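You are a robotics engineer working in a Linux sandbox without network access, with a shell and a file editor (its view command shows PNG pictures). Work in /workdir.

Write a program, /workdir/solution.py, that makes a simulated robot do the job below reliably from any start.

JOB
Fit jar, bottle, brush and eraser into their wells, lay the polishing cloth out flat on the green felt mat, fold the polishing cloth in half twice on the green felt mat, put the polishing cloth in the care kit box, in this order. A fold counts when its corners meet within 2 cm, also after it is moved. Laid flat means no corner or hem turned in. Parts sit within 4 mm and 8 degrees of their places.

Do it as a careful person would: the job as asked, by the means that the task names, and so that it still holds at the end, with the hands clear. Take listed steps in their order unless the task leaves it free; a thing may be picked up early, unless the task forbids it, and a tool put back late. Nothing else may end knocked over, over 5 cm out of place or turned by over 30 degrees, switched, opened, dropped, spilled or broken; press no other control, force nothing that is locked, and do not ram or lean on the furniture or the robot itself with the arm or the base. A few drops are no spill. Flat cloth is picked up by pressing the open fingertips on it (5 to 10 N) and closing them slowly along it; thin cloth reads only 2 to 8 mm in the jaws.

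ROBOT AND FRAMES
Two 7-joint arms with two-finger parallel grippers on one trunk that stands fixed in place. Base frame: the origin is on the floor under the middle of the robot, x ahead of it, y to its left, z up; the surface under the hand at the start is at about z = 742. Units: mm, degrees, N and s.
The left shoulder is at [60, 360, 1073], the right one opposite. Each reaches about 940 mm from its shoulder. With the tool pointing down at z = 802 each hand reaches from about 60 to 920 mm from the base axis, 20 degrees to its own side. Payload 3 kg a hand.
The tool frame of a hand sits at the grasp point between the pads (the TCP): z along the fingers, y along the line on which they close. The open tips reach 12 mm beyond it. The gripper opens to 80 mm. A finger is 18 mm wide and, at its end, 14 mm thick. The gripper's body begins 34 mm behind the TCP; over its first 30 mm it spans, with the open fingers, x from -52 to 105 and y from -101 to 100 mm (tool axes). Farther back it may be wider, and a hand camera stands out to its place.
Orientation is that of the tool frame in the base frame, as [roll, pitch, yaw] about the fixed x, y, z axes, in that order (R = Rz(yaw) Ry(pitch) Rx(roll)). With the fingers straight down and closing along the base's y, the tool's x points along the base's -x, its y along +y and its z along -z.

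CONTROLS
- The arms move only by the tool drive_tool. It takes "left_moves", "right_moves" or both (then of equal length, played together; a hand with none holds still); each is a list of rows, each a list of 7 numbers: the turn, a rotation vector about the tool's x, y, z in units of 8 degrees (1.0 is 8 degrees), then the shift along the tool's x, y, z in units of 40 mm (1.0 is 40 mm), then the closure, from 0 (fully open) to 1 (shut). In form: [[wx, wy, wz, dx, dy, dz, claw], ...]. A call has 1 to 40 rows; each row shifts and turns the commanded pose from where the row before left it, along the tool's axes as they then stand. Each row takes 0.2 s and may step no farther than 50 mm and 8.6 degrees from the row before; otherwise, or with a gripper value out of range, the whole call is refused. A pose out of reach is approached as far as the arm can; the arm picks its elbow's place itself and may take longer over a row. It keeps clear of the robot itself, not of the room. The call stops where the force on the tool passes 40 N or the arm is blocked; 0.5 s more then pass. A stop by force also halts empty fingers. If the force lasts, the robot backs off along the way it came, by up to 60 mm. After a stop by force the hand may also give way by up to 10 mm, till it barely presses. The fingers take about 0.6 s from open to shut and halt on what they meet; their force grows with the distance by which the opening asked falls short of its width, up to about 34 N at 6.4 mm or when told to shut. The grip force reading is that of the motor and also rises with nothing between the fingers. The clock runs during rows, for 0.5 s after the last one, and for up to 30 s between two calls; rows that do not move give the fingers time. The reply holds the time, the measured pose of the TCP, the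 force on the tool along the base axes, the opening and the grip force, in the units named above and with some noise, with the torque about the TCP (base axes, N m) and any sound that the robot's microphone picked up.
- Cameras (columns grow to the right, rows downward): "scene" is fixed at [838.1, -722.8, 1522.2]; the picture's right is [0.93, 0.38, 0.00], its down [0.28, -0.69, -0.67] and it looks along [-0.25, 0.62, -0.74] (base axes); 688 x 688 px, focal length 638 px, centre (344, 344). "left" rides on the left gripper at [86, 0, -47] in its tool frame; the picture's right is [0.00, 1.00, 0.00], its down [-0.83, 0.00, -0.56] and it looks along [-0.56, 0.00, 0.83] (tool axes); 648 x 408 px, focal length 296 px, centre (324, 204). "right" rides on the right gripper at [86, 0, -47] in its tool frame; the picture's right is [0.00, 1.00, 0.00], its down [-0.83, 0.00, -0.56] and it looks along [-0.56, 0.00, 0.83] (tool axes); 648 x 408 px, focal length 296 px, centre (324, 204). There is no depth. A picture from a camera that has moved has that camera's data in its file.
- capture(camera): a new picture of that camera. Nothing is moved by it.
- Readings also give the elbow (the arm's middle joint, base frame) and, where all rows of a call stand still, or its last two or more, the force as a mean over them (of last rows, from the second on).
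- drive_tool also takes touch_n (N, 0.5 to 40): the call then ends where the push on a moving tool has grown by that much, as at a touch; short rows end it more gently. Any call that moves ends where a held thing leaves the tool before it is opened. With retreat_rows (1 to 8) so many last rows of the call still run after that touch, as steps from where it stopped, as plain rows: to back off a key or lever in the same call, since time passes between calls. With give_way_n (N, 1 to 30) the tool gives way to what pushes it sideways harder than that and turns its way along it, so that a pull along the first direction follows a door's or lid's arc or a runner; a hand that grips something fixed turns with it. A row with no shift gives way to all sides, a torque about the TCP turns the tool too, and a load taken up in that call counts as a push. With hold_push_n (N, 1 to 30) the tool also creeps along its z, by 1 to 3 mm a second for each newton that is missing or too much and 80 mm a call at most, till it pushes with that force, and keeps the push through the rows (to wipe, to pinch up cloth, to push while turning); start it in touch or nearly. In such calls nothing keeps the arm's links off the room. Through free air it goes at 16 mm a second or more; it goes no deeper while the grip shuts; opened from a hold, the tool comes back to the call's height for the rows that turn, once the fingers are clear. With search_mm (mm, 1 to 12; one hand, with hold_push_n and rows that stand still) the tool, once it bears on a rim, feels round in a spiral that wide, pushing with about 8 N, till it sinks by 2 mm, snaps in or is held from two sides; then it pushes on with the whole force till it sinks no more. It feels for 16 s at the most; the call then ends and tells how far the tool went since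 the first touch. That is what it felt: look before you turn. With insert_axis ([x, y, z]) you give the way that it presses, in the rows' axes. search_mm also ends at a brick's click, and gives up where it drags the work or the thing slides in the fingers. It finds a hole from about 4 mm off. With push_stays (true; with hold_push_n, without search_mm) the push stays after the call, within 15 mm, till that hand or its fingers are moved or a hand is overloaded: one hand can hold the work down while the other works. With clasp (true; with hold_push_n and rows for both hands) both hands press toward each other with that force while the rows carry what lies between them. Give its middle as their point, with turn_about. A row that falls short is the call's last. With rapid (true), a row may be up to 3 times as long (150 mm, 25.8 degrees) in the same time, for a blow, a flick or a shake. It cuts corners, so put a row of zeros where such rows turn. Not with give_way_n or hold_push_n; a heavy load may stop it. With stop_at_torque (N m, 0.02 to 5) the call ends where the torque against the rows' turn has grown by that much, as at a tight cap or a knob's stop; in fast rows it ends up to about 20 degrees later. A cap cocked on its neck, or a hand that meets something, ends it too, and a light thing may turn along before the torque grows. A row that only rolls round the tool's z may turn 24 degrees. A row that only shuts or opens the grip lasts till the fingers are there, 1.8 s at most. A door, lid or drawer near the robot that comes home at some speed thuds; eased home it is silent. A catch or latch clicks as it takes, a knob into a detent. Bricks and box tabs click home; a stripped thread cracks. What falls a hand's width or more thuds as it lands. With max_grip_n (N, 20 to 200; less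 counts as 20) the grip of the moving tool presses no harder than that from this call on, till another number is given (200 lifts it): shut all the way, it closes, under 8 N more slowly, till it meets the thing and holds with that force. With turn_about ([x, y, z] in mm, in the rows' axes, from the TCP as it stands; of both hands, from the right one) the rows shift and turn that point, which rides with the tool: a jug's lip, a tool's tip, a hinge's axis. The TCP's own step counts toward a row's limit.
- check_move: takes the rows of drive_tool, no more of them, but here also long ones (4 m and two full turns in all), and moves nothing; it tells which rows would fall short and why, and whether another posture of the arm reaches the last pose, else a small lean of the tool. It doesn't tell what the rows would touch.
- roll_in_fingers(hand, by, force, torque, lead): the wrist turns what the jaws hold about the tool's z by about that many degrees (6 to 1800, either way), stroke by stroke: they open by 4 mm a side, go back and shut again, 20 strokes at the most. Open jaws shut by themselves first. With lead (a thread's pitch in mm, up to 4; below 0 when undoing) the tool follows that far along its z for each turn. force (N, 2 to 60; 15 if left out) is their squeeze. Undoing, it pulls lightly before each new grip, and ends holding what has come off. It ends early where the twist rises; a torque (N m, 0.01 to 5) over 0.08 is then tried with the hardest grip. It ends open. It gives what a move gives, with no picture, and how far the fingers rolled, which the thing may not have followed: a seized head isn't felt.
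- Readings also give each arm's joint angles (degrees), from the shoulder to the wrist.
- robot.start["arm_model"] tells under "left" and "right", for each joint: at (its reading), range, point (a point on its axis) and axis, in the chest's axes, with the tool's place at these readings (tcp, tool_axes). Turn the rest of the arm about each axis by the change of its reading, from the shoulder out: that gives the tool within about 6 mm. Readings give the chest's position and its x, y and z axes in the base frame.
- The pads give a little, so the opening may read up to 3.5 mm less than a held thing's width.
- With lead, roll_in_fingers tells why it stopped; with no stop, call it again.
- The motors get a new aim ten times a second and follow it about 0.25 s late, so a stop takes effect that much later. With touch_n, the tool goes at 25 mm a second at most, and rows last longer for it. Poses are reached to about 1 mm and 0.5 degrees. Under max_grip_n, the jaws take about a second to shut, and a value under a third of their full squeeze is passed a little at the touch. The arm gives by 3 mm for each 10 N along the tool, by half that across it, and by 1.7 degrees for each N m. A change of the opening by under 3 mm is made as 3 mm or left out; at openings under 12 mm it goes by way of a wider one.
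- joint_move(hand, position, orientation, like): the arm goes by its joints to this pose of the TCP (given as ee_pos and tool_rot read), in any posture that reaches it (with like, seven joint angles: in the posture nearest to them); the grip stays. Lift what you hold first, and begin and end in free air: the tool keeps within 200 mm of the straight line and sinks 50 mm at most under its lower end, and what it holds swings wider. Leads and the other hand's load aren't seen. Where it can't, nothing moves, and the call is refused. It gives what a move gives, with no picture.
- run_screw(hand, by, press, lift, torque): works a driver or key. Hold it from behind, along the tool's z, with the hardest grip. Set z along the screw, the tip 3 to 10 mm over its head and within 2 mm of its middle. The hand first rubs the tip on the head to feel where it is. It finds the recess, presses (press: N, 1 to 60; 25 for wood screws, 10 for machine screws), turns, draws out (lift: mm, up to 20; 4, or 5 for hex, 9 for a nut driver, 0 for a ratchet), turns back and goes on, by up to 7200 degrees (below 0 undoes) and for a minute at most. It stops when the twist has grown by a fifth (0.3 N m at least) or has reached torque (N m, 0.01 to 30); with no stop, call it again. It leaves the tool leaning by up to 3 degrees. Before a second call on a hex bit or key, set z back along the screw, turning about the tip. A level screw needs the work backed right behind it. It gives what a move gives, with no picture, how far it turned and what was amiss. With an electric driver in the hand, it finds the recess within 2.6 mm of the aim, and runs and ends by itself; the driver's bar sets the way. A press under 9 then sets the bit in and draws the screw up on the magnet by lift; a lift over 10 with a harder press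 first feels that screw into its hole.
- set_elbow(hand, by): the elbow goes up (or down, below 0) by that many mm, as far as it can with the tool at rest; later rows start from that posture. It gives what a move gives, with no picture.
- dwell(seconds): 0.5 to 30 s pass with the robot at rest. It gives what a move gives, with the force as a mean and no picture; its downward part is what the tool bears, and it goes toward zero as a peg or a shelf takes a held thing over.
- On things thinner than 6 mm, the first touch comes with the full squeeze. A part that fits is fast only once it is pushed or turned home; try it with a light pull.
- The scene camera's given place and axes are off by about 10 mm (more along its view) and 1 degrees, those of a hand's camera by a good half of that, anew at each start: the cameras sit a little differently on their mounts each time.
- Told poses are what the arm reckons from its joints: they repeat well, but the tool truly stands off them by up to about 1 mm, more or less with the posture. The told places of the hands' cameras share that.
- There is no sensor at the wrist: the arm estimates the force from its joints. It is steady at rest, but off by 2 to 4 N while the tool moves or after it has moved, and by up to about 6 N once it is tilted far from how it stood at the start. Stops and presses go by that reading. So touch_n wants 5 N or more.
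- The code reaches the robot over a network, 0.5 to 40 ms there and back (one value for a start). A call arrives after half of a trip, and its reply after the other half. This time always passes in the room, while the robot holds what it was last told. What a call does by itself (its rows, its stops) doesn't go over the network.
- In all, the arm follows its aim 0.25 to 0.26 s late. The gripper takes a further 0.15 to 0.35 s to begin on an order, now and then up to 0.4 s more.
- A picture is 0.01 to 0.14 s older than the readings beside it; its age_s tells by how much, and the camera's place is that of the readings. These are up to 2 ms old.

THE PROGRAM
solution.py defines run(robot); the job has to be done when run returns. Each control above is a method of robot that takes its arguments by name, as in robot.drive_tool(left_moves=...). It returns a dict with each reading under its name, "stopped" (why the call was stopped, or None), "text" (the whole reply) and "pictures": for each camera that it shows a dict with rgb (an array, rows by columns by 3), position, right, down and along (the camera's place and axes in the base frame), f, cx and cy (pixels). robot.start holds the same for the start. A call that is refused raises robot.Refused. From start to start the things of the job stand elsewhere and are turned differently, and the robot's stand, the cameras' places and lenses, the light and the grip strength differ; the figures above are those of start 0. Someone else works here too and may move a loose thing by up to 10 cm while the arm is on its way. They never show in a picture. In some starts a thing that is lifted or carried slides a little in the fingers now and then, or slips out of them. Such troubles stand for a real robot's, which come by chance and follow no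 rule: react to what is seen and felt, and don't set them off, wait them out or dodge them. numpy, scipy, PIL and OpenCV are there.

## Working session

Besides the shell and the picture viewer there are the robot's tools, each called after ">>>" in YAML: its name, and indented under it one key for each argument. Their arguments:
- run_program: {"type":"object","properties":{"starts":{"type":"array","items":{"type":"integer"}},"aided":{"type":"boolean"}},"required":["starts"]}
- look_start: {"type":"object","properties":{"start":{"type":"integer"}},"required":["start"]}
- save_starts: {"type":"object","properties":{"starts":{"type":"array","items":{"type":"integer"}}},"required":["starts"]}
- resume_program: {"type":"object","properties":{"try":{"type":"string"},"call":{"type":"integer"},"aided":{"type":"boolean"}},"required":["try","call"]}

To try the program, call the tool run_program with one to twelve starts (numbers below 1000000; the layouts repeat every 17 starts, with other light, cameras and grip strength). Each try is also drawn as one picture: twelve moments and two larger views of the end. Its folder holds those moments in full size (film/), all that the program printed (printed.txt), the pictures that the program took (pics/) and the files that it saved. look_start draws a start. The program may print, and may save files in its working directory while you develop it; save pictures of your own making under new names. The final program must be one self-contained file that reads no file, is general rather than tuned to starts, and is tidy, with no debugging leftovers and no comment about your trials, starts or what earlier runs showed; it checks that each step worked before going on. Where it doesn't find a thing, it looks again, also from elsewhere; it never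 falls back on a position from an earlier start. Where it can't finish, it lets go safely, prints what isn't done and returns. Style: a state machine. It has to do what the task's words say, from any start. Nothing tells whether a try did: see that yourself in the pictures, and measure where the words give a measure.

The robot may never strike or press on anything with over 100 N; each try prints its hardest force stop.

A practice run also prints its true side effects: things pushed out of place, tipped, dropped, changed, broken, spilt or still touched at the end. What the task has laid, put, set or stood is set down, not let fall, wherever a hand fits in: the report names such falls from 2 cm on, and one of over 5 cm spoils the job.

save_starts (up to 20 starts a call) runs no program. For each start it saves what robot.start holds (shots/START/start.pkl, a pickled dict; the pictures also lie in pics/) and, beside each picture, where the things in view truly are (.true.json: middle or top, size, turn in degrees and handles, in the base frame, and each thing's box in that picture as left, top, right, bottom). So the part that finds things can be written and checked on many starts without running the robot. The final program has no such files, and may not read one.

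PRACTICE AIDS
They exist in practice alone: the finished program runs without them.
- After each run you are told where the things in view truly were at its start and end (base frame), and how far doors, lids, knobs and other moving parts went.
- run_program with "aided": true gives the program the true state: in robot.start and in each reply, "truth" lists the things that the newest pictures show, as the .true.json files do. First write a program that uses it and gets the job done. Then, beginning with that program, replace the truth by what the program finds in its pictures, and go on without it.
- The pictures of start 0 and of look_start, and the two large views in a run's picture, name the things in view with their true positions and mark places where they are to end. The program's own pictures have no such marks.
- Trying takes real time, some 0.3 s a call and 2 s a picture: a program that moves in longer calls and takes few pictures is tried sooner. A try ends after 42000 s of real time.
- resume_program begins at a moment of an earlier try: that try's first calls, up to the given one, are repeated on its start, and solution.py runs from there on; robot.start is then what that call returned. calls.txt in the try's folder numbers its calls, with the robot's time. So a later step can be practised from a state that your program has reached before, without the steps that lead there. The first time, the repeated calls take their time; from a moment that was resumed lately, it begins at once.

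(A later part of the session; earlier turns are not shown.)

>>> run_program:
  starts: [37,38,39,40,41,42,43,44,45,46,47,48]
  aided: true

```text
start 37: the program ran to its end; ended at 374 s after 278 calls; force stops 0; side effects: none; picture: runs/068_start37/film.png
truly, at the start (base frame, mm): shoe cream jar middle [721.0, 160.0, 763.0], turned -170.0 degrees; sole wash bottle middle [563.0, -6.0, 788.0], turned 32.0 degrees; polish brush middle [727.0, 20.0, 760.0], turned -111.0 degrees; suede eraser middle [626.0, 75.0, 758.0], turned 134.0 degrees; polishing cloth middle [722.0, 270.0, 753.0], its own corners [[614.0, 352.0, 744.0], [546.0, 240.0, 743.0], [833.0, 219.0, 743.0], [892.0, 317.0, 747.0]], 38% lying open; green felt mat top [710.0, 35.0, 742.0], turned 90.0 degrees; care kit box top [616.0, -270.0, 746.0], turned -90.0 degrees; care kit box middle [655.0, -270.0, 755.0], turned -90.0 degrees
truly, at the end (base frame, mm): shoe cream jar middle [757.0, -205.0, 771.0], turned -170.0 degrees; sole wash bottle middle [758.0, -262.0, 796.0], turned 32.0 degrees; polish brush middle [773.0, -328.0, 768.0], turned -90.0 degrees; suede eraser middle [735.0, -328.0, 766.0], turned 91.0 degrees; polishing cloth middle [666.0, 253.0, 743.0], its own corners [[515.0, 401.0, 743.0], [530.0, 120.0, 743.0], [816.0, 105.0, 743.0], [812.0, 412.0, 743.0]], 100% lying open; green felt mat top [710.0, 35.0, 742.0], turned 90.0 degrees; care kit box top [616.0, -270.0, 746.0], turned -90.0 degrees; care kit box middle [655.0, -270.0, 755.0], turned -90.0 degrees
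survey choose_part take_part carry_part insert_part let_go choose_part take_part carry_part insert_part let_go choose_part take_part carry_part insert_part let_go choose_part take_part carry_part insert_part insert_part let_go choose_part study_cloth smooth_cloth study_cloth smooth_cloth study_cloth smooth_cloth study_cloth smooth_cloth study_cloth smooth_cloth study_cloth smooth_cloth study_cloth smooth_cloth study_cloth smooth_cloth study_cloth smooth_cloth study_cloth smooth_cloth study_cloth smooth_cloth study_cloth smooth_cloth study_cloth smooth_cloth study_cloth smooth_cloth Stopped: study_cloth does not succeed

start 38: the program ran to its end; ended at 459 s after 332 calls; force stops 0; side effects: none; picture: runs/068_start38/film.png
truly, at the start (base frame, mm): shoe cream jar middle [574.0, 50.0, 763.0], turned 173.0 degrees; sole wash bottle middle [753.0, 34.0, 788.0], turned 107.0 degrees; polish brush middle [727.0, -106.0, 760.0], turned 113.0 degrees; suede eraser middle [575.0, -182.0, 758.0], turned 45.0 degrees; polishing cloth middle [705.0, 216.0, 753.0], its own corners [[593.0, 294.0, 744.0], [530.0, 177.0, 743.0], [818.0, 170.0, 743.0], [873.0, 269.0, 750.0]], 38% lying open; green felt mat top [710.0, -65.0, 742.0], turned 90.0 degrees; care kit box top [616.0, -370.0, 746.0], turned -90.0 degrees; care kit box middle [655.0, -370.0, 755.0], turned -90.0 degrees; number one cube middle [580.0, 490.0, 754.0], turned -96.0 degrees; harbour style block middle [642.0, 495.0, 754.0], turned -87.0 degrees
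truly, at the end (base frame, mm): shoe cream jar middle [759.0, -304.0, 771.0], turned 171.0 degrees; sole wash bottle middle [758.0, -362.0, 796.0], turned 107.0 degrees; polish brush middle [774.0, -428.0, 768.0], turned 90.0 degrees; suede eraser middle [735.0, -428.0, 766.0], turned 90.0 degrees; polishing cloth middle [660.0, 156.0, 743.0], its own corners [[506.0, 301.0, 743.0], [526.0, 20.0, 743.0], [814.0, 11.0, 743.0], [802.0, 317.0, 743.0]], 100% lying open; green felt mat top [710.0, -65.0, 742.0], turned 90.0 degrees; care kit box top [617.0, -369.0, 746.0], turned -90.0 degrees; number one cube middle [580.0, 490.0, 754.0], turned -96.0 degrees; dune style block middle [580.0, 580.0, 754.0], turned -90.0 degrees; harbour style block middle [642.0, 495.0, 754.0], turned -87.0 degrees; number zero cube middle [642.0, 580.0, 754.0], turned -82.0 degrees; care kit box middle [656.0, -369.0, 755.0], turned -90.0 degrees; meadow style block middle [704.0, 580.0, 754.0], turned -88.0 degrees; sale header middle [780.0, 510.0, 781.0], turned -90.0 degrees; header rack middle [780.0, 510.0, 750.0], turned -90.0 degrees
survey choose_part take_part choose_part inspect_part choose_part take_part carry_part insert_part insert_part insert_part let_go choose_part take_part carry_part insert_part let_go choose_part take_part carry_part insert_part let_go choose_part take_part carry_part insert_part let_go choose_part study_cloth smooth_cloth study_cloth smooth_cloth study_cloth smooth_cloth study_cloth smooth_cloth study_cloth smooth_cloth study_cloth smooth_cloth study_cloth smooth_cloth study_cloth smooth_cloth study_cloth smooth_cloth study_cloth smooth_cloth study_cloth smooth_cloth study_cloth smooth_cloth study_cloth smooth_cloth study_cloth smooth_cloth Stopped: study_cloth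 does not succeed

start 39: the program ran to its end; ended at 384 s after 295 calls; force stops 0; side effects: none; picture: runs/068_start39/film.png
truly, at the start (base frame, mm): shoe cream jar middle [588.0, 87.0, 763.0], turned 40.0 degrees; sole wash bottle middle [768.0, -9.0, 788.0], turned -25.0 degrees; polish brush middle [497.0, -53.0, 760.0], turned 88.0 degrees; suede eraser middle [638.0, 172.0, 758.0], turned -173.0 degrees; polishing cloth middle [704.0, 322.0, 753.0], its own corners [[604.0, 415.0, 744.0], [526.0, 306.0, 743.0], [809.0, 261.0, 743.0], [877.0, 353.0, 747.0]], 39% lying open; green felt mat top [710.0, 35.0, 742.0], turned 90.0 degrees; care kit box top [616.0, -270.0, 746.0], turned -90.0 degrees; care kit box middle [655.0, -270.0, 755.0], turned -90.0 degrees; number one cube middle [580.0, 590.0, 754.0], turned -96.0 degrees; harbour style block middle [642.0, 595.0, 754.0], turned -87.0 degrees
truly, at the end (base frame, mm): shoe cream jar middle [757.0, -203.0, 771.0], turned 40.0 degrees; sole wash bottle middle [758.0, -261.0, 796.0], turned -26.0 degrees; polish brush middle [773.0, -327.0, 768.0], turned 90.0 degrees; suede eraser middle [736.0, -327.0, 766.0], turned 90.0 degrees; polishing cloth middle [624.0, -281.0, 752.0], its own corners [[568.0, -193.0, 749.0], [583.0, -194.0, 752.0], [572.0, -199.0, 752.0], [561.0, -197.0, 747.0]], 28% lying open; green felt mat top [710.0, 35.0, 742.0], turned 90.0 degrees; care kit box top [617.0, -270.0, 746.0], turned -90.0 degrees; care kit box middle [656.0, -270.0, 755.0], turned -90.0 degrees
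survey choose_part take_part carry_part insert_part let_go choose_part take_part carry_part insert_part let_go choose_part take_part carry_part insert_part insert_part insert_part insert_part insert_part let_go choose_part take_part carry_part let_go choose_part inspect_part choose_part take_part carry_part insert_part let_go choose_part study_cloth smooth_cloth study_cloth smooth_cloth study_cloth centre_cloth study_cloth fold_once turn_strip fold_twice turn_packet stow_cloth check_all

start 40: the program ran to its end; ended at 335 s after 236 calls; force stops 0; side effects: none; picture: runs/068_start40/film.png
truly, at the start (base frame, mm): shoe cream jar middle [612.0, 60.0, 763.0], turned 175.0 degrees; sole wash bottle middle [605.0, -69.0, 788.0], turned 27.0 degrees; polish brush middle [724.0, -10.0, 760.0], turned 103.0 degrees; suede eraser middle [579.0, -191.0, 758.0], turned 137.0 degrees; polishing cloth middle [695.0, 201.0, 753.0], its own corners [[602.0, 300.0, 744.0], [516.0, 198.0, 743.0], [795.0, 133.0, 743.0], [871.0, 219.0, 750.0]], 39% lying open; green felt mat top [710.0, -65.0, 742.0], turned 90.0 degrees; care kit box top [616.0, -370.0, 746.0], turned -90.0 degrees; care kit box middle [655.0, -370.0, 755.0], turned -90.0 degrees; harbour style block middle [642.0, 495.0, 754.0], turned -87.0 degrees; number one cube middle [580.0, 490.0, 754.0], turned -96.0 degrees; sale header middle [780.0, 510.0, 781.0], turned -90.0 degrees
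truly, at the end (base frame, mm): shoe cream jar middle [758.0, -304.0, 771.0], turned 175.0 degrees; sole wash bottle middle [757.0, -362.0, 796.0], turned 28.0 degrees; polish brush middle [773.0, -428.0, 768.0], turned 90.0 degrees; suede eraser middle [736.0, -428.0, 766.0], turned -90.0 degrees; polishing cloth middle [625.0, -382.0, 753.0], its own corners [[566.0, -295.0, 749.0], [582.0, -297.0, 751.0], [574.0, -300.0, 752.0], [560.0, -298.0, 747.0]], 28% lying open; green felt mat top [710.0, -65.0, 742.0], turned 90.0 degrees; care kit box top [616.0, -370.0, 746.0], turned -90.0 degrees; number one cube middle [580.0, 490.0, 754.0], turned -96.0 degrees; dune style block middle [580.0, 580.0, 754.0], turned -90.0 degrees; harbour style block middle [642.0, 495.0, 754.0], turned -87.0 degrees; number zero cube middle [642.0, 580.0, 754.0], turned -82.0 degrees; care kit box middle [655.0, -370.0, 755.0], turned -90.0 degrees; meadow style block middle [704.0, 580.0, 754.0], turned -88.0 degrees; sale header middle [780.0, 510.0, 781.0], turned -90.0 degrees; header rack middle [780.0, 510.0, 750.0], turned -90.0 degrees
survey choose_part take_part carry_part insert_part let_go choose_part take_part carry_part insert_part let_go choose_part take_part carry_part insert_part let_go choose_part take_part carry_part insert_part let_go choose_part study_cloth smooth_cloth study_cloth smooth_cloth study_cloth centre_cloth study_cloth fold_once turn_strip fold_twice turn_packet stow_cloth check_all

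start 41: the program ran to its end; ended at 332 s after 239 calls; force stops 0; side effects: none; picture: runs/068_start41/film.png
truly, at the start (base frame, mm): shoe cream jar middle [579.0, 15.0, 763.0], turned 118.0 degrees; sole wash bottle middle [666.0, -116.0, 788.0], turned -130.0 degrees; polish brush middle [592.0, -187.0, 760.0], turned 101.0 degrees; suede eraser middle [764.0, -23.0, 758.0], turned 144.0 degrees; polishing cloth middle [734.0, 223.0, 753.0], its own corners [[632.0, 314.0, 744.0], [555.0, 205.0, 743.0], [839.0, 164.0, 743.0], [907.0, 257.0, 749.0]], 39% lying open; green felt mat top [710.0, -65.0, 742.0], turned 90.0 degrees; care kit box top [616.0, -370.0, 746.0], turned -90.0 degrees; care kit box middle [655.0, -370.0, 755.0], turned -90.0 degrees; number one cube middle [580.0, 490.0, 754.0], turned -96.0 degrees; harbour style block middle [642.0, 495.0, 754.0], turned -87.0 degrees
truly, at the end (base frame, mm): shoe cream jar middle [757.0, -305.0, 771.0], turned 118.0 degrees; sole wash bottle middle [758.0, -362.0, 796.0], turned -130.0 degrees; polish brush middle [773.0, -428.0, 768.0], turned 90.0 degrees; suede eraser middle [735.0, -428.0, 766.0], turned 90.0 degrees; polishing cloth middle [620.0, -373.0, 752.0], its own corners [[556.0, -287.0, 749.0], [570.0, -286.0, 751.0], [548.0, -307.0, 751.0], [550.0, -300.0, 747.0]], 28% lying open; green felt mat top [710.0, -65.0, 742.0], turned 90.0 degrees; care kit box top [616.0, -370.0, 746.0], turned -90.0 degrees; care kit box middle [655.0, -370.0, 755.0], turned -90.0 degrees; sale header middle [780.0, 510.0, 781.0], turned -90.0 degrees
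survey choose_part take_part carry_part insert_part let_go choose_part take_part carry_part insert_part let_go choose_part take_part carry_part insert_part let_go choose_part take_part carry_part insert_part let_go choose_part study_cloth smooth_cloth study_cloth smooth_cloth study_cloth centre_cloth study_cloth fold_once turn_strip fold_twice turn_packet stow_cloth check_all

start 42: the program ran to its end; ended at 337 s after 238 calls; force stops 0; side effects: none; picture: runs/068_start42/film.png
truly, at the start (base frame, mm): shoe cream jar middle [708.0, 9.0, 763.0], turned -91.0 degrees; sole wash bottle middle [650.0, 121.0, 788.0], turned -131.0 degrees; polish brush middle [580.0, 39.0, 760.0], turned 120.0 degrees; suede eraser middle [791.0, -45.0, 758.0], turned 76.0 degrees; polishing cloth middle [785.0, 337.0, 753.0], its own corners [[663.0, 399.0, 744.0], [617.0, 274.0, 743.0], [902.0, 307.0, 743.0], [945.0, 412.0, 750.0]], 39% lying open; green felt mat top [760.0, 35.0, 742.0], turned 90.0 degrees; care kit box top [666.0, -270.0, 746.0], turned -90.0 degrees; care kit box middle [705.0, -270.0, 755.0], turned -90.0 degrees
truly, at the end (base frame, mm): shoe cream jar middle [808.0, -204.0, 771.0], turned -91.0 degrees; sole wash bottle middle [808.0, -262.0, 796.0], turned -131.0 degrees; polish brush middle [824.0, -328.0, 768.0], turned 90.0 degrees; suede eraser middle [785.0, -328.0, 766.0], turned 90.0 degrees; polishing cloth middle [662.0, -277.0, 751.0], its own corners [[591.0, -198.0, 750.0], [606.0, -197.0, 752.0], [584.0, -213.0, 752.0], [591.0, -205.0, 747.0]], 27% lying open; green felt mat top [760.0, 35.0, 742.0], turned 90.0 degrees; care kit box top [666.0, -270.0, 746.0], turned -90.0 degrees; number one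 cube middle [630.0, 590.0, 754.0], turned -96.0 degrees; harbour style block middle [692.0, 595.0, 754.0], turned -87.0 degrees; dune style block middle [630.0, 680.0, 754.0], turned -90.0 degrees; care kit box middle [705.0, -270.0, 755.0], turned -90.0 degrees; number zero cube middle [692.0, 680.0, 754.0], turned -82.0 degrees
survey choose_part take_part carry_part insert_part let_go choose_part take_part carry_part insert_part insert_part let_go choose_part take_part carry_part insert_part let_go choose_part take_part carry_part insert_part let_go choose_part study_cloth smooth_cloth study_cloth smooth_cloth study_cloth centre_cloth study_cloth fold_once turn_strip fold_twice turn_packet stow_cloth check_all

start 43: the program ran to its end; ended at 328 s after 234 calls; force stops 0; side effects: none; picture: runs/068_start43/film.png
truly, at the start (base frame, mm): shoe cream jar middle [517.0, 16.0, 763.0], turned 84.0 degrees; sole wash bottle middle [618.0, -121.0, 788.0], turned 137.0 degrees; polish brush middle [494.0, -106.0, 760.0], turned -112.0 degrees; suede eraser middle [749.0, -63.0, 758.0], turned -34.0 degrees; polishing cloth middle [725.0, 167.0, 753.0], its own corners [[631.0, 264.0, 744.0], [546.0, 163.0, 743.0], [826.0, 99.0, 743.0], [900.0, 189.0, 748.0]], 39% lying open; green felt mat top [710.0, -115.0, 742.0], turned 90.0 degrees; care kit box top [616.0, -420.0, 746.0], turned -90.0 degrees; harbour style block middle [642.0, 445.0, 754.0], turned -87.0 degrees; number one cube middle [580.0, 440.0, 754.0], turned -96.0 degrees; care kit box middle [655.0, -420.0, 755.0], turned -90.0 degrees; sale header middle [780.0, 460.0, 781.0], turned -90.0 degrees; header rack middle [780.0, 460.0, 750.0], turned -90.0 degrees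; dune style block middle [580.0, 530.0, 754.0], turned -90.0 degrees; meadow style block middle [704.0, 530.0, 754.0], turned -88.0 degrees
truly, at the end (base frame, mm): shoe cream jar middle [758.0, -355.0, 771.0], turned 84.0 degrees; sole wash bottle middle [757.0, -412.0, 796.0], turned 137.0 degrees; polish brush middle [773.0, -478.0, 768.0], turned -90.0 degrees; suede eraser middle [735.0, -477.0, 766.0], turned -90.0 degrees; polishing cloth middle [614.0, -417.0, 751.0], its own corners [[548.0, -333.0, 749.0], [559.0, -330.0, 751.0], [552.0, -350.0, 753.0], [540.0, -347.0, 747.0]], 29% lying open; green felt mat top [710.0, -115.0, 742.0], turned 90.0 degrees; care kit box top [616.0, -420.0, 746.0], turned -90.0 degrees; care kit box middle [655.0, -420.0, 755.0], turned -90.0 degrees; sale header middle [780.0, 460.0, 781.0], turned -90.0 degrees; header rack middle [780.0, 460.0, 750.0], turned -90.0 degrees
survey choose_part take_part carry_part insert_part let_go choose_part take_part carry_part insert_part let_go choose_part take_part carry_part insert_part let_go choose_part take_part carry_part insert_part let_go choose_part study_cloth smooth_cloth study_cloth smooth_cloth study_cloth centre_cloth study_cloth fold_once turn_strip fold_twice turn_packet stow_cloth check_all

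start 44: the program ran to its end; ended at 377 s after 271 calls; force stops 0; side effects: none; picture: runs/068_start44/film.png
truly, at the start (base frame, mm): shoe cream jar middle [737.0, -102.0, 763.0], turned 55.0 degrees; sole wash bottle middle [649.0, -152.0, 788.0], turned -33.0 degrees; polish brush middle [583.0, -143.0, 760.0], turned -86.0 degrees; suede eraser middle [587.0, -61.0, 758.0], turned -165.0 degrees; polishing cloth middle [727.0, 243.0, 753.0], its own corners [[623.0, 332.0, 744.0], [550.0, 220.0, 743.0], [834.0, 187.0, 743.0], [899.0, 280.0, 749.0]], 39% lying open; green felt mat top [710.0, -15.0, 742.0], turned 90.0 degrees; care kit box top [616.0, -320.0, 746.0], turned -90.0 degrees; care kit box middle [655.0, -320.0, 755.0], turned -90.0 degrees
truly, at the end (base frame, mm): shoe cream jar middle [757.0, -254.0, 771.0], turned 51.0 degrees; sole wash bottle middle [758.0, -313.0, 796.0], turned -33.0 degrees; polish brush middle [772.0, -378.0, 768.0], turned -90.0 degrees; suede eraser middle [736.0, -377.0, 766.0], turned -90.0 degrees; polishing cloth middle [611.0, -325.0, 752.0], its own corners [[540.0, -254.0, 750.0], [545.0, -252.0, 752.0], [530.0, -263.0, 751.0], [538.0, -253.0, 747.0]], 26% lying open; green felt mat top [710.0, -15.0, 742.0], turned 90.0 degrees; care kit box top [616.0, -320.0, 746.0], turned -90.0 degrees; number one cube middle [580.0, 540.0, 754.0], turned -96.0 degrees; harbour style block middle [642.0, 545.0, 754.0], turned -87.0 degrees; care kit box middle [655.0, -320.0, 755.0], turned -90.0 degrees
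survey choose_part take_part carry_part let_go choose_part take_part carry_part insert_part let_go choose_part take_part let_go choose_part inspect_part choose_part take_part carry_part insert_part let_go choose_part take_part carry_part insert_part let_go choose_part study_cloth smooth_cloth study_cloth smooth_cloth study_cloth centre_cloth study_cloth smooth_cloth study_cloth centre_cloth study_cloth fold_once turn_strip fold_twice turn_packet stow_cloth check_all

start 45: the program ran to its end; ended at 342 s after 238 calls; force stops 0; side effects: none; picture: runs/068_start45/film.png
truly, at the start (base frame, mm): shoe cream jar middle [764.0, -85.0, 763.0], turned 102.0 degrees; sole wash bottle middle [612.0, 65.0, 788.0], turned -176.0 degrees; polish brush middle [702.0, -7.0, 760.0], turned -34.0 degrees; suede eraser middle [555.0, 121.0, 758.0], turned -164.0 degrees; polishing cloth middle [719.0, 317.0, 753.0], its own corners [[605.0, 393.0, 744.0], [543.0, 277.0, 743.0], [832.0, 273.0, 743.0], [884.0, 377.0, 748.0]], 39% lying open; green felt mat top [710.0, 35.0, 742.0], turned 90.0 degrees; care kit box top [616.0, -270.0, 746.0], turned -90.0 degrees; care kit box middle [655.0, -270.0, 755.0], turned -90.0 degrees; number one cube middle [580.0, 590.0, 754.0], turned -96.0 degrees; harbour style block middle [642.0, 595.0, 754.0], turned -87.0 degrees; sale header middle [780.0, 610.0, 781.0], turned -90.0 degrees; header rack middle [780.0, 610.0, 750.0], turned -90.0 degrees
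truly, at the end (base frame, mm): shoe cream jar middle [758.0, -204.0, 771.0], turned 101.0 degrees; sole wash bottle middle [756.0, -262.0, 796.0], turned -177.0 degrees; polish brush middle [773.0, -329.0, 768.0], turned -90.0 degrees; suede eraser middle [735.0, -328.0, 766.0], turned -90.0 degrees; polishing cloth middle [593.0, 11.0, 751.0], its own corners [[700.0, 34.0, 743.0], [706.0, 5.0, 746.0], [667.0, 85.0, 744.0], [653.0, 89.0, 743.0]], 32% lying open; green felt mat top [710.0, 35.0, 742.0], turned 90.0 degrees; care kit box top [616.0, -270.0, 746.0], turned -90.0 degrees; number one cube middle [580.0, 590.0, 754.0], turned -96.0 degrees; harbour style block middle [642.0, 595.0, 754.0], turned -87.0 degrees; dune style block middle [580.0, 680.0, 754.0], turned -90.0 degrees; care kit box middle [655.0, -270.0, 755.0], turned -90.0 degrees; number zero cube middle [642.0, 680.0, 754.0], turned -82.0 degrees
survey choose_part take_part carry_part insert_part let_go choose_part take_part carry_part insert_part let_go choose_part take_part carry_part insert_part let_go choose_part take_part carry_part insert_part let_go choose_part study_cloth smooth_cloth study_cloth smooth_cloth study_cloth centre_cloth study_cloth smooth_cloth study_cloth centre_cloth study_cloth fold_once turn_strip fold_twice Stopped: the second fold is not neat

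start 46: the program ran to its end; ended at 353 s after 258 calls; force stops 0; side effects: none; picture: runs/068_start46/film.png
truly, at the start (base frame, mm): shoe cream jar middle [666.0, 25.0, 763.0], turned -87.0 degrees; sole wash bottle middle [520.0, -205.0, 788.0], turned 9.0 degrees; polish brush middle [651.0, -115.0, 760.0], turned 160.0 degrees; suede eraser middle [566.0, -117.0, 758.0], turned -175.0 degrees; polishing cloth middle [714.0, 209.0, 753.0], its own corners [[621.0, 310.0, 744.0], [534.0, 209.0, 743.0], [813.0, 140.0, 743.0], [889.0, 227.0, 749.0]], 39% lying open; green felt mat top [710.0, -65.0, 742.0], turned 90.0 degrees; care kit box top [616.0, -370.0, 746.0], turned -90.0 degrees; care kit box middle [655.0, -370.0, 755.0], turned -90.0 degrees; number one cube middle [580.0, 490.0, 754.0], turned -96.0 degrees; harbour style block middle [642.0, 495.0, 754.0], turned -87.0 degrees
truly, at the end (base frame, mm): shoe cream jar middle [757.0, -304.0, 771.0], turned -87.0 degrees; sole wash bottle middle [758.0, -362.0, 796.0], turned 9.0 degrees; polish brush middle [774.0, -427.0, 768.0], turned -90.0 degrees; suede eraser middle [735.0, -427.0, 766.0], turned -90.0 degrees; polishing cloth middle [629.0, -378.0, 753.0], its own corners [[578.0, -281.0, 749.0], [592.0, -295.0, 752.0], [582.0, -296.0, 753.0], [571.0, -288.0, 747.0]], 29% lying open; green felt mat top [710.0, -65.0, 742.0], turned 90.0 degrees; care kit box top [616.0, -370.0, 746.0], turned -90.0 degrees; number one cube middle [580.0, 490.0, 754.0], turned -96.0 degrees; dune style block middle [580.0, 580.0, 754.0], turned -90.0 degrees; harbour style block middle [642.0, 495.0, 754.0], turned -87.0 degrees; number zero cube middle [642.0, 580.0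, 754.0], turned -82.0 degrees; care kit box middle [655.0, -370.0, 755.0], turned -90.0 degrees; meadow style block middle [704.0, 580.0, 754.0], turned -88.0 degrees; sale header middle [780.0, 510.0, 781.0], turned -90.0 degrees; header rack middle [780.0, 510.0, 750.0], turned -90.0 degrees
survey choose_part take_part carry_part insert_part let_go choose_part take_part carry_part insert_part let_go choose_part take_part carry_part insert_part let_go choose_part take_part carry_part insert_part insert_part insert_part insert_part insert_part let_go choose_part study_cloth smooth_cloth study_cloth smooth_cloth study_cloth centre_cloth study_cloth fold_once turn_strip fold_twice turn_packet stow_cloth check_all

start 47: the program ran to its end; ended at 324 s after 227 calls; force stops 0; side effects: none; picture: runs/068_start47/film.png
truly, at the start (base frame, mm): shoe cream jar middle [706.0, 69.0, 763.0], turned 170.0 degrees; sole wash bottle middle [784.0, -78.0, 788.0], turned -11.0 degrees; polish brush middle [726.0, -147.0, 760.0], turned -179.0 degrees; suede eraser middle [636.0, 81.0, 758.0], turned 128.0 degrees; polishing cloth middle [753.0, 277.0, 753.0], its own corners [[628.0, 332.0, 744.0], [587.0, 206.0, 743.0], [872.0, 253.0, 743.0], [907.0, 364.0, 749.0]], 39% lying open; green felt mat top [760.0, -15.0, 742.0], turned 90.0 degrees; care kit box top [666.0, -320.0, 746.0], turned -90.0 degrees; care kit box middle [705.0, -320.0, 755.0], turned -90.0 degrees; number one cube middle [630.0, 540.0, 754.0], turned -96.0 degrees; harbour style block middle [692.0, 545.0, 754.0], turned -87.0 degrees; dune style block middle [630.0, 630.0, 754.0], turned -90.0 degrees; sale header middle [830.0, 560.0, 781.0], turned -90.0 degrees
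truly, at the end (base frame, mm): shoe cream jar middle [807.0, -253.0, 771.0], turned 171.0 degrees; sole wash bottle middle [808.0, -311.0, 796.0], turned -11.0 degrees; polish brush middle [823.0, -378.0, 768.0], turned -90.0 degrees; suede eraser middle [785.0, -378.0, 766.0], turned 90.0 degrees; polishing cloth middle [665.0, -326.0, 750.0], its own corners [[595.0, -249.0, 748.0], [607.0, -246.0, 752.0], [592.0, -259.0, 752.0], [593.0, -254.0, 747.0]], 27% lying open; green felt mat top [760.0, -15.0, 742.0], turned 90.0 degrees; care kit box top [666.0, -320.0, 746.0], turned -90.0 degrees; care kit box middle [705.0, -320.0, 755.0], turned -90.0 degrees
survey choose_part take_part carry_part insert_part let_go choose_part take_part carry_part insert_part let_go choose_part take_part carry_part insert_part let_go choose_part take_part carry_part insert_part let_go choose_part study_cloth smooth_cloth study_cloth smooth_cloth study_cloth centre_cloth study_cloth fold_once turn_strip fold_twice turn_packet stow_cloth check_all

start 48: the program ran to its end; ended at 84 s after 67 calls; force stops 0; side effects: none; picture: runs/068_start48/film.png
truly, at the start (base frame, mm): shoe cream jar middle [715.0, -62.0, 763.0], turned 164.0 degrees; sole wash bottle middle [607.0, -32.0, 788.0], turned -163.0 degrees; polish brush middle [508.0, -128.0, 760.0], turned 117.0 degrees; suede eraser middle [784.0, -142.0, 758.0], turned -76.0 degrees; polishing cloth middle [694.0, 143.0, 753.0], its own corners [[587.0, 227.0, 744.0], [517.0, 114.0, 743.0], [805.0, 93.0, 743.0], [864.0, 192.0, 750.0]], 39% lying open; green felt mat top [710.0, -115.0, 742.0], turned 90.0 degrees; care kit box top [616.0, -420.0, 746.0], turned -90.0 degrees; number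 one cube middle [580.0, 440.0, 754.0], turned -96.0 degrees; harbour style block middle [642.0, 445.0, 754.0], turned -87.0 degrees; care kit box middle [655.0, -420.0, 755.0], turned -90.0 degrees
truly, at the end (base frame, mm): shoe cream jar middle [757.0, -355.0, 771.0], turned 164.0 degrees; sole wash bottle middle [699.0, -384.0, 763.0], turned 180.0 degrees; polish brush middle [508.0, -128.0, 760.0], turned 117.0 degrees; suede eraser middle [784.0, -142.0, 758.0], turned -76.0 degrees; polishing cloth middle [694.0, 143.0, 753.0], its own corners [[587.0, 227.0, 744.0], [517.0, 114.0, 743.0], [805.0, 93.0, 743.0], [864.0, 192.0, 750.0]], 39% lying open; green felt mat top [710.0, -115.0, 742.0], turned 90.0 degrees; care kit box top [616.0, -420.0, 746.0], turned -90.0 degrees; care kit box middle [655.0, -420.0, 755.0], turned -90.0 degrees; number one cube middle [580.0, 440.0, 754.0], turned -96.0 degrees; dune style block middle [580.0, 530.0, 754.0], turned -90.0 degrees; harbour style block middle [642.0, 445.0, 754.0], turned -87.0 degrees; number zero cube middle [642.0, 530.0, 754.0], turned -82.0 degrees; meadow style block middle [704.0, 530.0, 754.0], turned -88.0 degrees; sale header middle [780.0, 460.0, 781.0], turned -90.0 degrees; header rack middle [780.0, 460.0, 750.0], turned -90.0 degrees
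survey choose_part take_part carry_part insert_part let_go choose_part take_part carry_part let_go choose_part inspect_part Traceback (most recent call last):
  File "solution.py", line 1648, in run
    try: job.run(job.survey_)
         ~~~~~~~^^^^^^^^^^^^^
  File "solution.py", line 1566, in run
    state = state()
  File "solution.py", line 1640, in w
    t=time.process_time(); nxt=fn(); spy.say('   cpu %.1f'%(time.process_time()-t)); return nxt
                               ~~^^
  File "solution.py", line 1146, in inspect_part
    merit, place = find_any_way(part, [self.unscreened(view) for view in views], self.spots(part, around(hint, 130, 6)))
                   ~~~~~~~~~~~~^^^^^^^^^^^^^^^^^^^^^^^^^^^^^^^^^^^^^^^^^^^^^^^^^^^^^^^^^^^^^^^^^^^^^^^^^^^^^^^^^^^^^^^^^
  File "solution.py", line 850, in find_any_way
    best = merit, plainest(part, model.place)
                  ~~~~~~~~^^^^^^^^^^^^^^^^^^^
  File "solution.py", line 858, in plainest
    if place.tilt < UPRIGHT:
       ^^^^^^^^^^
  File "solution.py", line 237, in tilt
    return math.degrees(math.acos(min(1.0, self.axes[2, 2])))
                        ~~~~~~~~~^^^^^^^^^^^^^^^^^^^^^^^^^^^
ValueError: math domain error
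```

```bash
cd /workdir && cat > sm.py <<'EOF'
import sys,glob,re,numpy as np
def spread(C): return [round(float(np.linalg.norm(np.subtract(C[i],C[j])))) for i,j in((0,1),(1,2),(2,3),(3,0),(0,2),(1,3))]
first=sys.argv[2].split(',') if len(sys.argv)>2 else ['fold_once','turn_strip','fold_twice','turn_packet','stow_cloth','check_all']
for d in sorted(glob.glob('/workdir/runs/'+sys.argv[1]+'*')):
    print(d.split('/')[-1]); st=''
    for l in open(d+'/trace.txt'):
        if l.startswith('=='): st=l.split()[1]; call=l.split()[-1][:-1]
        if st not in first: continue
        m=re.match(r'\s+truth polishing cloth (\[\[.*\]\])(.*)',l)
        if m:
            C=np.array(eval(m[1])); s=spread(C)
            if max(s)<100: print('  %-11s %4s'%(st,call),C.mean(0).round()[:2],(C-C.mean(0)).round().astype(int)[:,:2].tolist(),'MAX',max(s),m[2])
            else: print('  %-11s %4s'%(st,call),C[:,:2].tolist(),s[:4],m[2])
        if "'max_grip_n': 20}" in l: print('      grip',re.findall(r' o([\d.]+) g(\d+)',l),'STOP' if 'stopped' in l else '')
EOF
python3 sm.py 068
```

```text
068_start37
068_start38
068_start39
      grip [('2.3', '22'), ('2.3', '21')] 
  fold_once    210 [[712, 174], [730, -116], [731, -115], [729, 182]] [291, 2, 297, 19]  0.09 905.0
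  fold_once    210 [[664, 184], [662, -119], [665, -115], [671, 190]] [303, 5, 305, 9]  0.52 762.0
  fold_twice   239 [[522, 97], [824, 88], [820, 91], [515, 104]] [302, 5, 305, 10]  0.51 762.0
      grip [('3.2', '23'), ('3.2', '22')] 
  fold_twice   239 [781.  87.] [[-14, -1], [15, -3], [21, 5], [-21, 0]] MAX 45  0.1 913.0
  fold_twice   239 [664.  86.] [[2, -6], [6, -2], [-1, 6], [-8, 0]] MAX 15  0.27 781.0
  stow_cloth   272 [554.  54.] [[5, 2], [1, 6], [-7, -1], [0, -8]] MAX 15  0.27 780.0
      grip [('6.1', '18')] 
  stow_cloth   272 [556.  42.] [[4, 5], [3, 4], [-6, -6], [-1, -4]] MAX 15  0.26 788.0
  check_all    287 [ 571. -196.] [[-3, 3], [12, 2], [1, -3], [-10, -1]] MAX 23  0.28 777.0
068_start40
      grip [('2.4', '21'), ('2.2', '21')] 
  fold_once    150 [[711, 150], [728, -143], [729, -142], [730, 153]] [294, 2, 295, 19]  0.1 904.0
  fold_once    150 [[664, 157], [663, -147], [666, -144], [669, 162]] [304, 4, 306, 7]  0.52 762.0
  fold_twice   179 [[518, 70], [821, 64], [818, 66], [513, 75]] [303, 4, 305, 7]  0.51 762.0
      grip [('3.3', '22'), ('3.3', '22')] 
  fold_twice   179 [780.  62.] [[-4, -3], [12, -3], [18, 3], [-24, 2]] MAX 44  0.11 913.0
  fold_twice   179 [662.  62.] [[1, -4], [7, -1], [0, 5], [-7, 1]] MAX 15  0.26 783.0
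  stow_cloth   213 [552.  13.] [[4, 0], [2, 7], [-6, 0], [0, -8]] MAX 16  0.27 782.0
      grip [('6.4', '18')] 
  stow_cloth   213 [553.   0.] [[3, 5], [4, 3], [-4, -6], [-2, -2]] MAX 13  0.25 790.0
  check_all    228 [ 570. -298.] [[-4, 2], [12, 0], [4, -2], [-10, 0]] MAX 22  0.28 777.0
068_start41
      grip [('2.4', '20'), ('2.4', '20')] 
  fold_once    155 [[715, 147], [730, -144], [737, -140], [734, 152]] [291, 8, 292, 20]  0.1 904.0
  fold_once    155 [[668, 155], [662, -148], [665, -142], [672, 162]] [303, 7, 304, 8]  0.52 762.0
  fold_twice   184 [[521, 73], [823, 68], [818, 71], [514, 78]] [302, 6, 304, 9]  0.52 762.0
      grip [('3.2', '20'), ('3.2', '21')] 
  fold_twice   184 [776.  66.] [[-4, 0], [0, -4], [26, 4], [-22, 0]] MAX 50  0.11 912.0
  fold_twice   184 [662.  67.] [[4, -4], [5, -6], [1, 5], [-11, 4]] MAX 19  0.26 781.0
  stow_cloth   219 [552.  15.] [[3, 3], [6, 5], [-6, 2], [-4, -11]] MAX 19  0.27 780.0
      grip [('2.2', '17')] 
  stow_cloth   219 [554.   8.] [[1, 8], [12, 7], [-7, -11], [-6, -5]] MAX 26  0.26 779.0
  check_all    234 [ 556. -295.] [[0, 8], [14, 9], [-8, -12], [-6, -5]] MAX 30  0.28 776.0
068_start42
      grip [('2.2', '35'), ('2.2', '21')] 
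  fold_once    150 [[770, 178], [781, -116], [782, -114], [789, 183]] [294, 3, 297, 20]  0.1 903.0
  fold_once    150 [[727, 188], [714, -116], [717, -112], [731, 194]] [304, 5, 306, 7]  0.52 762.0
  fold_twice   181 [[569, 97], [873, 89], [869, 93], [563, 100]] [304, 6, 306, 7]  0.51 762.0
      grip [('3.4', '22'), ('3.4', '20')] 
  fold_twice   181 [834.  86.] [[-1, 0], [0, -6], [19, 4], [-18, 2]] MAX 40  0.1 912.0
  fold_twice   181 [714.  86.] [[2, 0], [4, -9], [2, 6], [-8, 2]] MAX 17  0.27 777.0
  stow_cloth   218 [594.  48.] [[0, 2], [8, 4], [-6, 2], [-2, -8]] MAX 17  0.27 774.0
      grip [('5.5', '20')] 
  stow_cloth   218 [598.  38.] [[-2, 6], [11, 6], [-7, -7], [-3, -4]] MAX 22  0.26 774.0
  check_all    233 [ 593. -203.] [[-2, 5], [13, 6], [-9, -10], [-2, -2]] MAX 27  0.27 774.0
068_start43
      grip [('2.4', '18'), ('2.4', '19')] 
  fold_once    153 [[717, 146], [733, -145], [734, -143], [735, 151]] [292, 2, 294, 19]  0.11 904.0
  fold_once    153 [[674, 152], [661, -149], [663, -145], [681, 158]] [301, 4, 304, 9]  0.52 762.0
  fold_twice   182 [[523, 68], [826, 65], [821, 68], [517, 75]] [303, 6, 304, 9]  0.52 762.0
      grip [('3.1', '19'), ('3.7', '20')] 
  fold_twice   182 [783.  64.] [[-11, -3], [8, -6], [20, 5], [-18, 4]] MAX 41  0.12 913.0
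  fold_twice   182 [669.  64.] [[2, -4], [9, -2], [-3, 8], [-7, -2]] MAX 17  0.26 778.0
  stow_cloth   214 [556.  14.] [[4, 1], [2, 8], [-4, -1], [-2, -9]] MAX 18  0.26 774.0
      grip [('2.0', '31')] 
  stow_cloth   214 [558.   9.] [[2, 5], [4, 9], [0, -9], [-4, -5]] MAX 18  0.26 785.0
  check_all    229 [ 550. -340.] [[-2, 7], [9, 10], [2, -10], [-10, -7]] MAX 26  0.29 771.0
068_start44
      grip [('2.2', '26'), ('2.2', '26')] 
  fold_once    189 [[702, 150], [739, -140], [740, -138], [721, 154]] [292, 2, 293, 20]  0.11 904.0
  fold_once    189 [[656, 154], [670, -149], [671, -145], [661, 160]] [303, 4, 305, 8]  0.51 762.0
  fold_twice   218 [[519, 69], [822, 63], [817, 66], [513, 75]] [303, 6, 304, 9]  0.51 762.0
      grip [('3.0', '26'), ('3.5', '26')] 
  fold_twice   218 [780.  59.] [[-4, -1], [2, -5], [22, 3], [-20, 3]] MAX 45  0.11 911.0
  fold_twice   218 [662.  65.] [[2, -2], [6, -6], [-2, 4], [-6, 3]] MAX 15  0.28 775.0
  stow_cloth   251 [550.  15.] [[2, 1], [6, 6], [-5, -1], [-3, -6]] MAX 16  0.27 771.0
      grip [('4.0', '23')] 
  stow_cloth   251 [549.  -5.] [[3, 3], [7, 4], [-7, -5], [-2, -2]] MAX 17  0.25 779.0
  check_all    266 [ 538. -256.] [[2, 2], [7, 4], [-8, -8], [0, 2]] MAX 19  0.26 780.0
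068_start45
      grip [('2.4', '18'), ('2.4', '18')] 
  fold_once    183 [[686, 178], [742, -107], [748, -105], [709, 186]] [291, 6, 294, 25]  0.11 904.0
  fold_once    183 [[643, 186], [671, -117], [673, -114], [650, 191]] [304, 4, 306, 9]  0.52 762.0
  fold_twice   212 [[519, 99], [822, 94], [820, 97], [515, 106]] [303, 4, 305, 8]  0.52 762.0
      grip [('2.8', '16'), ('3.2', '18')] 
  fold_twice   212 [763.  58.] [[-39, -10], [16, -22], [31, 16], [-8, 18]] MAX 77  0.13 914.0
  fold_twice   212 [682.  53.] [[18, -19], [24, -48], [-14, 32], [-28, 36]] MAX 99  0.32 785.0
068_start46
      grip [('2.3', '22'), ('2.3', '22')] 
  fold_once    173 [[712, 147], [727, -147], [738, -143], [733, 156]] [294, 12, 299, 23]  0.1 904.0
  fold_once    173 [[669, 153], [664, -149], [667, -145], [672, 161]] [302, 5, 306, 9]  0.51 762.0
  fold_twice   202 [[520, 68], [822, 62], [818, 65], [511, 71]] [302, 5, 307, 10]  0.51 762.0
      grip [('3.6', '22'), ('3.6', '22')] 
  fold_twice   202 [779.  63.] [[-8, -2], [8, -1], [22, 3], [-21, -1]] MAX 45  0.1 911.0
  fold_twice   202 [661.  59.] [[2, -6], [5, -2], [1, 5], [-9, 3]] MAX 16  0.26 782.0
  stow_cloth   235 [552.  13.] [[6, 2], [2, 5], [-4, 1], [-2, -9]] MAX 15  0.27 780.0
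      grip [('2.3', '39')] 
  stow_cloth   235 [558.   0.] [[2, 8], [6, 0], [-2, -8], [-6, 0]] MAX 17  0.27 781.0
  check_all    250 [ 581. -290.] [[-3, 9], [11, -5], [1, -6], [-10, 2]] MAX 23  0.29 782.0
068_start47
      grip [('2.5', '21'), ('2.2', '22')] 
  fold_once    143 [[769, 156], [786, -134], [787, -134], [784, 162]] [291, 1, 296, 17]  0.11 904.0
  fold_once    143 [[717, 163], [716, -137], [718, -134], [723, 172]] [300, 4, 306, 11]  0.5 762.0
  fold_twice   172 [[572, 68], [873, 63], [870, 66], [563, 74]] [301, 4, 307, 11]  0.51 762.0
      grip [('3.1', '22'), ('3.1', '22')] 
  fold_twice   172 [840.  61.] [[-16, 3], [21, -8], [23, 0], [-28, 5]] MAX 53  0.12 913.0
  fold_twice   172 [717.  59.] [[0, 0], [8, -8], [3, 3], [-12, 5]] MAX 24  0.28 776.0
  stow_cloth   207 [595.  10.] [[0, 0], [8, 9], [-4, 3], [-3, -12]] MAX 24  0.28 771.0
      grip [('6.5', '27')] 
  stow_cloth   207 [599.  -1.] [[-2, 4], [10, 8], [-4, -5], [-5, -7]] MAX 22  0.27 780.0
  check_all    222 [ 597. -252.] [[-2, 3], [10, 6], [-5, -7], [-4, -2]] MAX 20  0.27 772.0
068_start48
```

```bash
cd /workdir && for s in 37 38 44 45 39 42; do echo S$s; grep -E "> cloth" runs/068_start$s/trace.txt | head -9 | cut -c11-190; done
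```

```text
S37
 share 0.401 yaw 2.8 [720. 271.] [[614, 352], [556, 204], [875, 223], [895, 318]] [159, 320, 97, 283, 291, 358] TRUE ([131, 288, 114, 280, 256, 354], (0.38, 774.0))
 share 0.671 yaw -14.9 [697.  12.] [[585, 149], [523, -20], [822, -107], [867, 72]] [180, 311, 185, 292, 349, 356] TRUE ([125, 267, 173, 292, 307, 324], (0.67, 768.0))
 share 1.002 yaw -3.4 [690. 257.] [[549, 411], [529, 131], [827, 103], [842, 408]] [281, 299, 305, 293, 415, 418] TRUE ([281, 279, 306, 292, 415, 404], (1.0, 756.0))
 share 1.011 yaw -10.0 [679.  49.] [[555, 220], [504, -56], [804, -115], [845, 185]] [281, 306, 303, 292, 417, 418] TRUE ([281, 287, 305, 292, 418, 404], (1.0, 750.0))
 share 1.018 yaw -5.2 [680. 261.] [[541, 422], [511, 145], [812, 100], [840, 404]] [279, 304, 305, 300, 421, 419] TRUE ([280, 284, 305, 301, 422, 405], (1.0, 750.0))
 share 1.021 yaw 2.7 [648.  48.] [[487, 187], [502, -96], [807, -87], [781, 217]] [283, 305, 305, 296, 421, 419] TRUE ([283, 287, 306, 295, 423, 405], (1.0, 746.0))
 share 1.019 yaw 0.0 [654. 255.] [[505, 406], [513, 107], [799, 105], [803, 410]] [299, 286, 305, 298, 421, 419] TRUE ([281, 286, 306, 298, 421, 406], (1.0, 747.0))
 share 1.021 yaw 0.0 [665.  45.] [[513, 195], [528, -106], [813, -102], [809, 205]] [301, 285, 307, 296, 422, 419] TRUE ([281, 287, 306, 296, 422, 405], (1.0, 746.0))
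 share 1.023 yaw 0.0 [668. 254.] [[516, 402], [531, 102], [817, 107], [813, 413]] [300, 286, 306, 297, 421, 420] TRUE ([281, 286, 306, 297, 422, 405], (1.0, 746.0))
S38
 share 0.396 yaw 5.3 [702. 218.] [[593, 294], [541, 144], [857, 176], [880, 270]] [159, 318, 97, 288, 289, 362] TRUE ([133, 288, 113, 281, 257, 355], (0.38, 774.0))
 share 0.684 yaw -14.6 [694. -89.] [[583, 50], [521, -126], [818, -210], [865, -27]] [187, 309, 189, 292, 350, 358] TRUE ([130, 270, 180, 292, 314, 326], (0.68, 766.0))
 share 0.997 yaw -0.9 [695. 161.] [[553, 314], [553, 15], [833, 9], [845, 314]] [299, 280, 305, 292, 414, 418] TRUE ([281, 280, 306, 292, 415, 404], (0.98, 758.0))
 share 1.011 yaw -5.0 [682.  -7.] [[554, 160], [526, -140], [811, -169], [844, 133]] [301, 286, 304, 291, 417, 419] TRUE ([280, 287, 305, 291, 418, 404], (1.0, 750.0))
 share 1.015 yaw -4.5 [679. 145.] [[540, 307], [529, 8], [810, -16], [841, 287]] [299, 282, 305, 302, 421, 419] TRUE ([279, 284, 305, 300, 421, 404], (1.0, 749.0))
 share 1.020 yaw 3.2 [645. -51.] [[483, 86], [501, -197], [807, -183], [774, 120]] [284, 306, 305, 293, 421, 418] TRUE ([281, 290, 306, 294, 422, 406], (1.0, 746.0))
 share 1.018 yaw 0.0 [654. 155.] [[502, 305], [518, 4], [802, 8], [802, 312]] [301, 284, 304, 300, 422, 419] TRUE ([280, 287, 305, 298, 421, 405], (1.0, 747.0))
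 share 1.022 yaw 0.0 [664. -53.] [[511, 94], [526, -204], [814, -200], [808, 107]] [298, 288, 307, 297, 422, 420] TRUE ([281, 288, 307, 296, 423, 406], (1.0, 747.0))
 share 1.019 yaw 0.0 [669. 154.] [[517, 303], [533, 2], [819, 8], [813, 313]] [301, 286, 305, 296, 422, 418] TRUE ([281, 287, 306, 297, 422, 406], (1.0, 747.0))
S44
 share 0.393 yaw 0.6 [724. 246.] [[622, 331], [559, 185], [877, 192], [904, 281]] [159, 318, 93, 286, 290, 358] TRUE ([134, 286, 114, 281, 256, 354], (0.39, 774.0))
 share 0.730 yaw -16.1 [685. -42.] [[586, 105], [513, -124], [821, -157], [865, 24]] [240, 310, 186, 291, 352, 382] TRUE ([194, 280, 172, 289, 309, 364], (0.72, 766.0))
 share 1.001 yaw -4.1 [700. 208.] [[563, 365], [535, 66], [836, 54], [855, 358]] [300, 301, 305, 292, 414, 433] TRUE ([301, 302, 306, 291, 414, 435], (1.0, 750.0))
 share 1.010 yaw 0.0 [670.   2.] [[523, 151], [515, -150], [818, -142], [814, 164]] [301, 303, 306, 291, 416, 434] TRUE ([300, 304, 307, 290, 416, 434], (1.0, 746.0))
 share 1.013 yaw -5.7 [660. 202.] [[522, 361], [492, 65], [793, 43], [821, 346]] [298, 302, 304, 299, 418, 433] TRUE ([299, 302, 306, 298, 418, 434], (1.0, 746.0))
 share 1.015 yaw 0.0 [666.   3.] [[513, 146], [514, -153], [817, -139], [808, 166]] [299, 303, 305, 296, 417, 434] TRUE ([300, 303, 307, 295, 418, 434], (1.0, 745.0))
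 share 0.521 yaw 1.0 [596.   1.] [[512, 152], [520, -159], [673, -148], [662, 161]] [311, 153, 309, 150, 340, 350] TRUE ([303, 4, 305, 8, 299, 309], (0.51, 762.0))
 share 0.529 yaw -2.5 [668.  -2.] [[514, 76], [512, -76], [821, -90], [824, 63]] [152, 309, 153, 310, 349, 342] TRUE ([303, 6, 304, 9, 298, 309], (0.51, 762.0))
 share 0.274 yaw -0.5 [590.  -1.] [[513, 86], [511, -68], [674, -85], [665, 69]] [154, 164, 154, 153, 235, 206] TRUE ([6, 12, 7, 9, 7, 15], (0.28, 775.0))
S45
 share 0.401 yaw 6.1 [716. 320.] [[604, 393], [554, 244], [872, 280], [890, 378]] [157, 320, 100, 286, 291, 362] TRUE ([132, 289, 116, 279, 257, 355], (0.39, 774.0))
 share 0.740 yaw -12.7 [678.   7.] [[570, 148], [507, -84], [819, -100], [856, 82]] [240, 312, 186, 294, 351, 386] TRUE ([200, 284, 185, 292, 318, 373], (0.72, 766.0))
 share 1.011 yaw -4.7 [695. 258.] [[556, 413], [531, 114], [832, 103], [850, 409]] [300, 301, 307, 294, 415, 434] TRUE ([300, 301, 306, 293, 414, 434], (1.0, 753.0))
 share 1.008 yaw 0.0 [667.  30.] [[519, 177], [513, -124], [815, -114], [809, 193]] [301, 302, 307, 290, 415, 434] TRUE ([300, 303, 307, 291, 416, 434], (1.0, 752.0))
 share 1.022 yaw -5.8 [658. 250.] [[521, 410], [490, 112], [791, 90], [819, 395]] [300, 302, 306, 298, 419, 434] TRUE ([301, 303, 306, 296, 418, 434], (1.0, 752.0))
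 share 1.025 yaw 1.5 [662.  31.] [[504, 171], [513, -129], [818, -107], [798, 200]] [300, 306, 308, 295, 419, 435] TRUE ([300, 306, 307, 293, 419, 434], (0.99, 752.0))
 share 0.528 yaw 3.5 [590.  29.] [[499, 179], [521, -135], [673, -117], [651, 191]] [315, 153, 309, 152, 343, 351] TRUE ([304, 4, 306, 9, 302, 309], (0.52, 762.0))
 share 0.535 yaw -2.5 [668.  28.] [[514, 107], [511, -46], [826, -59], [823, 95]] [153, 315, 154, 309, 353, 342] TRUE ([303, 4, 305, 8, 301, 307], (0.52, 762.0))
 share 0.322 yaw -11.9 [596.  15.] [[517, 117], [504, -42], [656, -92], [700, 34]] [160, 160, 133, 201, 251, 210] TRUE ([30, 89, 15, 72, 61, 99], (0.32, 785.0))
S39
 share 0.403 yaw -2.3 [701. 325.] [[604, 416], [530, 273], [849, 263], [883, 353]] [161, 319, 96, 286, 289, 362] TRUE ([134, 287, 114, 280, 256, 354], (0.39, 773.0))
 share 0.743 yaw -11.4 [673.   6.] [[563, 147], [504, -90], [816, -101], [849, 85]] [244, 312, 189, 293, 354, 387] TRUE ([201, 286, 179, 293, 318, 373], (0.73, 765.0))
 share 1.012 yaw -2.3 [694. 259.] [[555, 415], [528, 117], [829, 103], [850, 408]] [299, 301, 306, 295, 415, 434] TRUE ([299, 302, 305, 293, 414, 434], (1.0, 753.0))
 share 1.008 yaw -0.4 [668.  30.] [[526, 183], [506, -116], [808, -121], [818, 184]] [300, 302, 305, 292, 415, 433] TRUE ([301, 303, 306, 292, 415, 434], (0.98, 752.0))
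 share 0.518 yaw -1.6 [596.  35.] [[522, 192], [513, -118], [662, -120], [672, 188]] [310, 149, 308, 150, 342, 345] TRUE ([303, 5, 305, 9, 299, 309], (0.52, 762.0))
 share 0.524 yaw -3.1 [669.  25.] [[516, 104], [513, -47], [822, -64], [824, 89]] [151, 309, 153, 308, 349, 339] TRUE ([302, 5, 305, 10, 298, 309], (0.51, 762.0))
 share 0.271 yaw -4.1 [588.  28.] [[520, 124], [510, -34], [660, -62], [666, 93]] [158, 153, 155, 149, 233, 201] TRUE ([6, 11, 10, 12, 13, 15], (0.27, 781.0))
 share 0.282 yaw -2.0 [620. -23.] [[547, 54], [529, -96], [692, -99], [706, 54]] [151, 163, 154, 159, 211, 232] TRUE ([6, 11, 11, 11, 13, 15], (0.27, 780.0))
 share 0.282 yaw -11.7 [ 625. -284.] [[560, -198], [531, -348], [676, -372], [721, -228]] [153, 147, 151, 164, 209, 225] TRUE ([15, 12, 12, 8, 8, 23], (0.28, 777.0))
S42
 share 0.403 yaw 13.5 [783. 338.] [[663, 398], [634, 243], [948, 319], [958, 411]] [158, 323, 93, 295, 296, 365] TRUE ([133, 287, 114, 282, 256, 356], (0.39, 774.0))
 share 0.740 yaw -15.2 [743.   6.] [[642, 153], [571, -80], [881, -108], [921, 76]] [244, 311, 188, 289, 354, 383] TRUE ([196, 276, 145, 289, 287, 365], (0.73, 765.0))
 share 1.011 yaw -1.8 [747. 257.] [[609, 412], [582, 114], [887, 103], [901, 410]] [299, 305, 307, 292, 416, 435] TRUE ([300, 305, 307, 289, 415, 434], (1.0, 747.0))
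 share 1.021 yaw -1.8 [722.  33.] [[585, 192], [555, -108], [863, -121], [878, 184]] [301, 308, 305, 293, 419, 435] TRUE ([300, 307, 307, 291, 418, 435], (1.0, 745.0))
 share 0.518 yaw -3.7 [654.  39.] [[583, 198], [563, -112], [716, -117], [733, 191]] [311, 153, 308, 150, 342, 347] TRUE ([304, 5, 306, 7, 300, 310], (0.52, 762.0))
 share 0.530 yaw -2.5 [719.  22.] [[563, 99], [563, -51], [873, -65], [873, 90]] [150, 310, 155, 310, 351, 341] TRUE ([304, 6, 306, 7, 300, 310], (0.51, 762.0))
 share 0.278 yaw -6.7 [639.  21.] [[570, 114], [559, -42], [721, -67], [720, 91]] [156, 164, 158, 152, 236, 209] TRUE ([9, 15, 12, 11, 7, 17], (0.27, 777.0))
 share 0.288 yaw 0.0 [669. -24.] [[588, 49], [586, -104], [746, -97], [749, 63]] [153, 160, 160, 162, 215, 233] TRUE ([9, 15, 13, 11, 7, 17], (0.27, 774.0))
 share 0.284 yaw -1.4 [ 664. -282.] [[591, -199], [584, -358], [738, -359], [746, -202]] [159, 154, 157, 155, 217, 225] TRUE ([15, 27, 12, 8, 17, 18], (0.27, 774.0))
```

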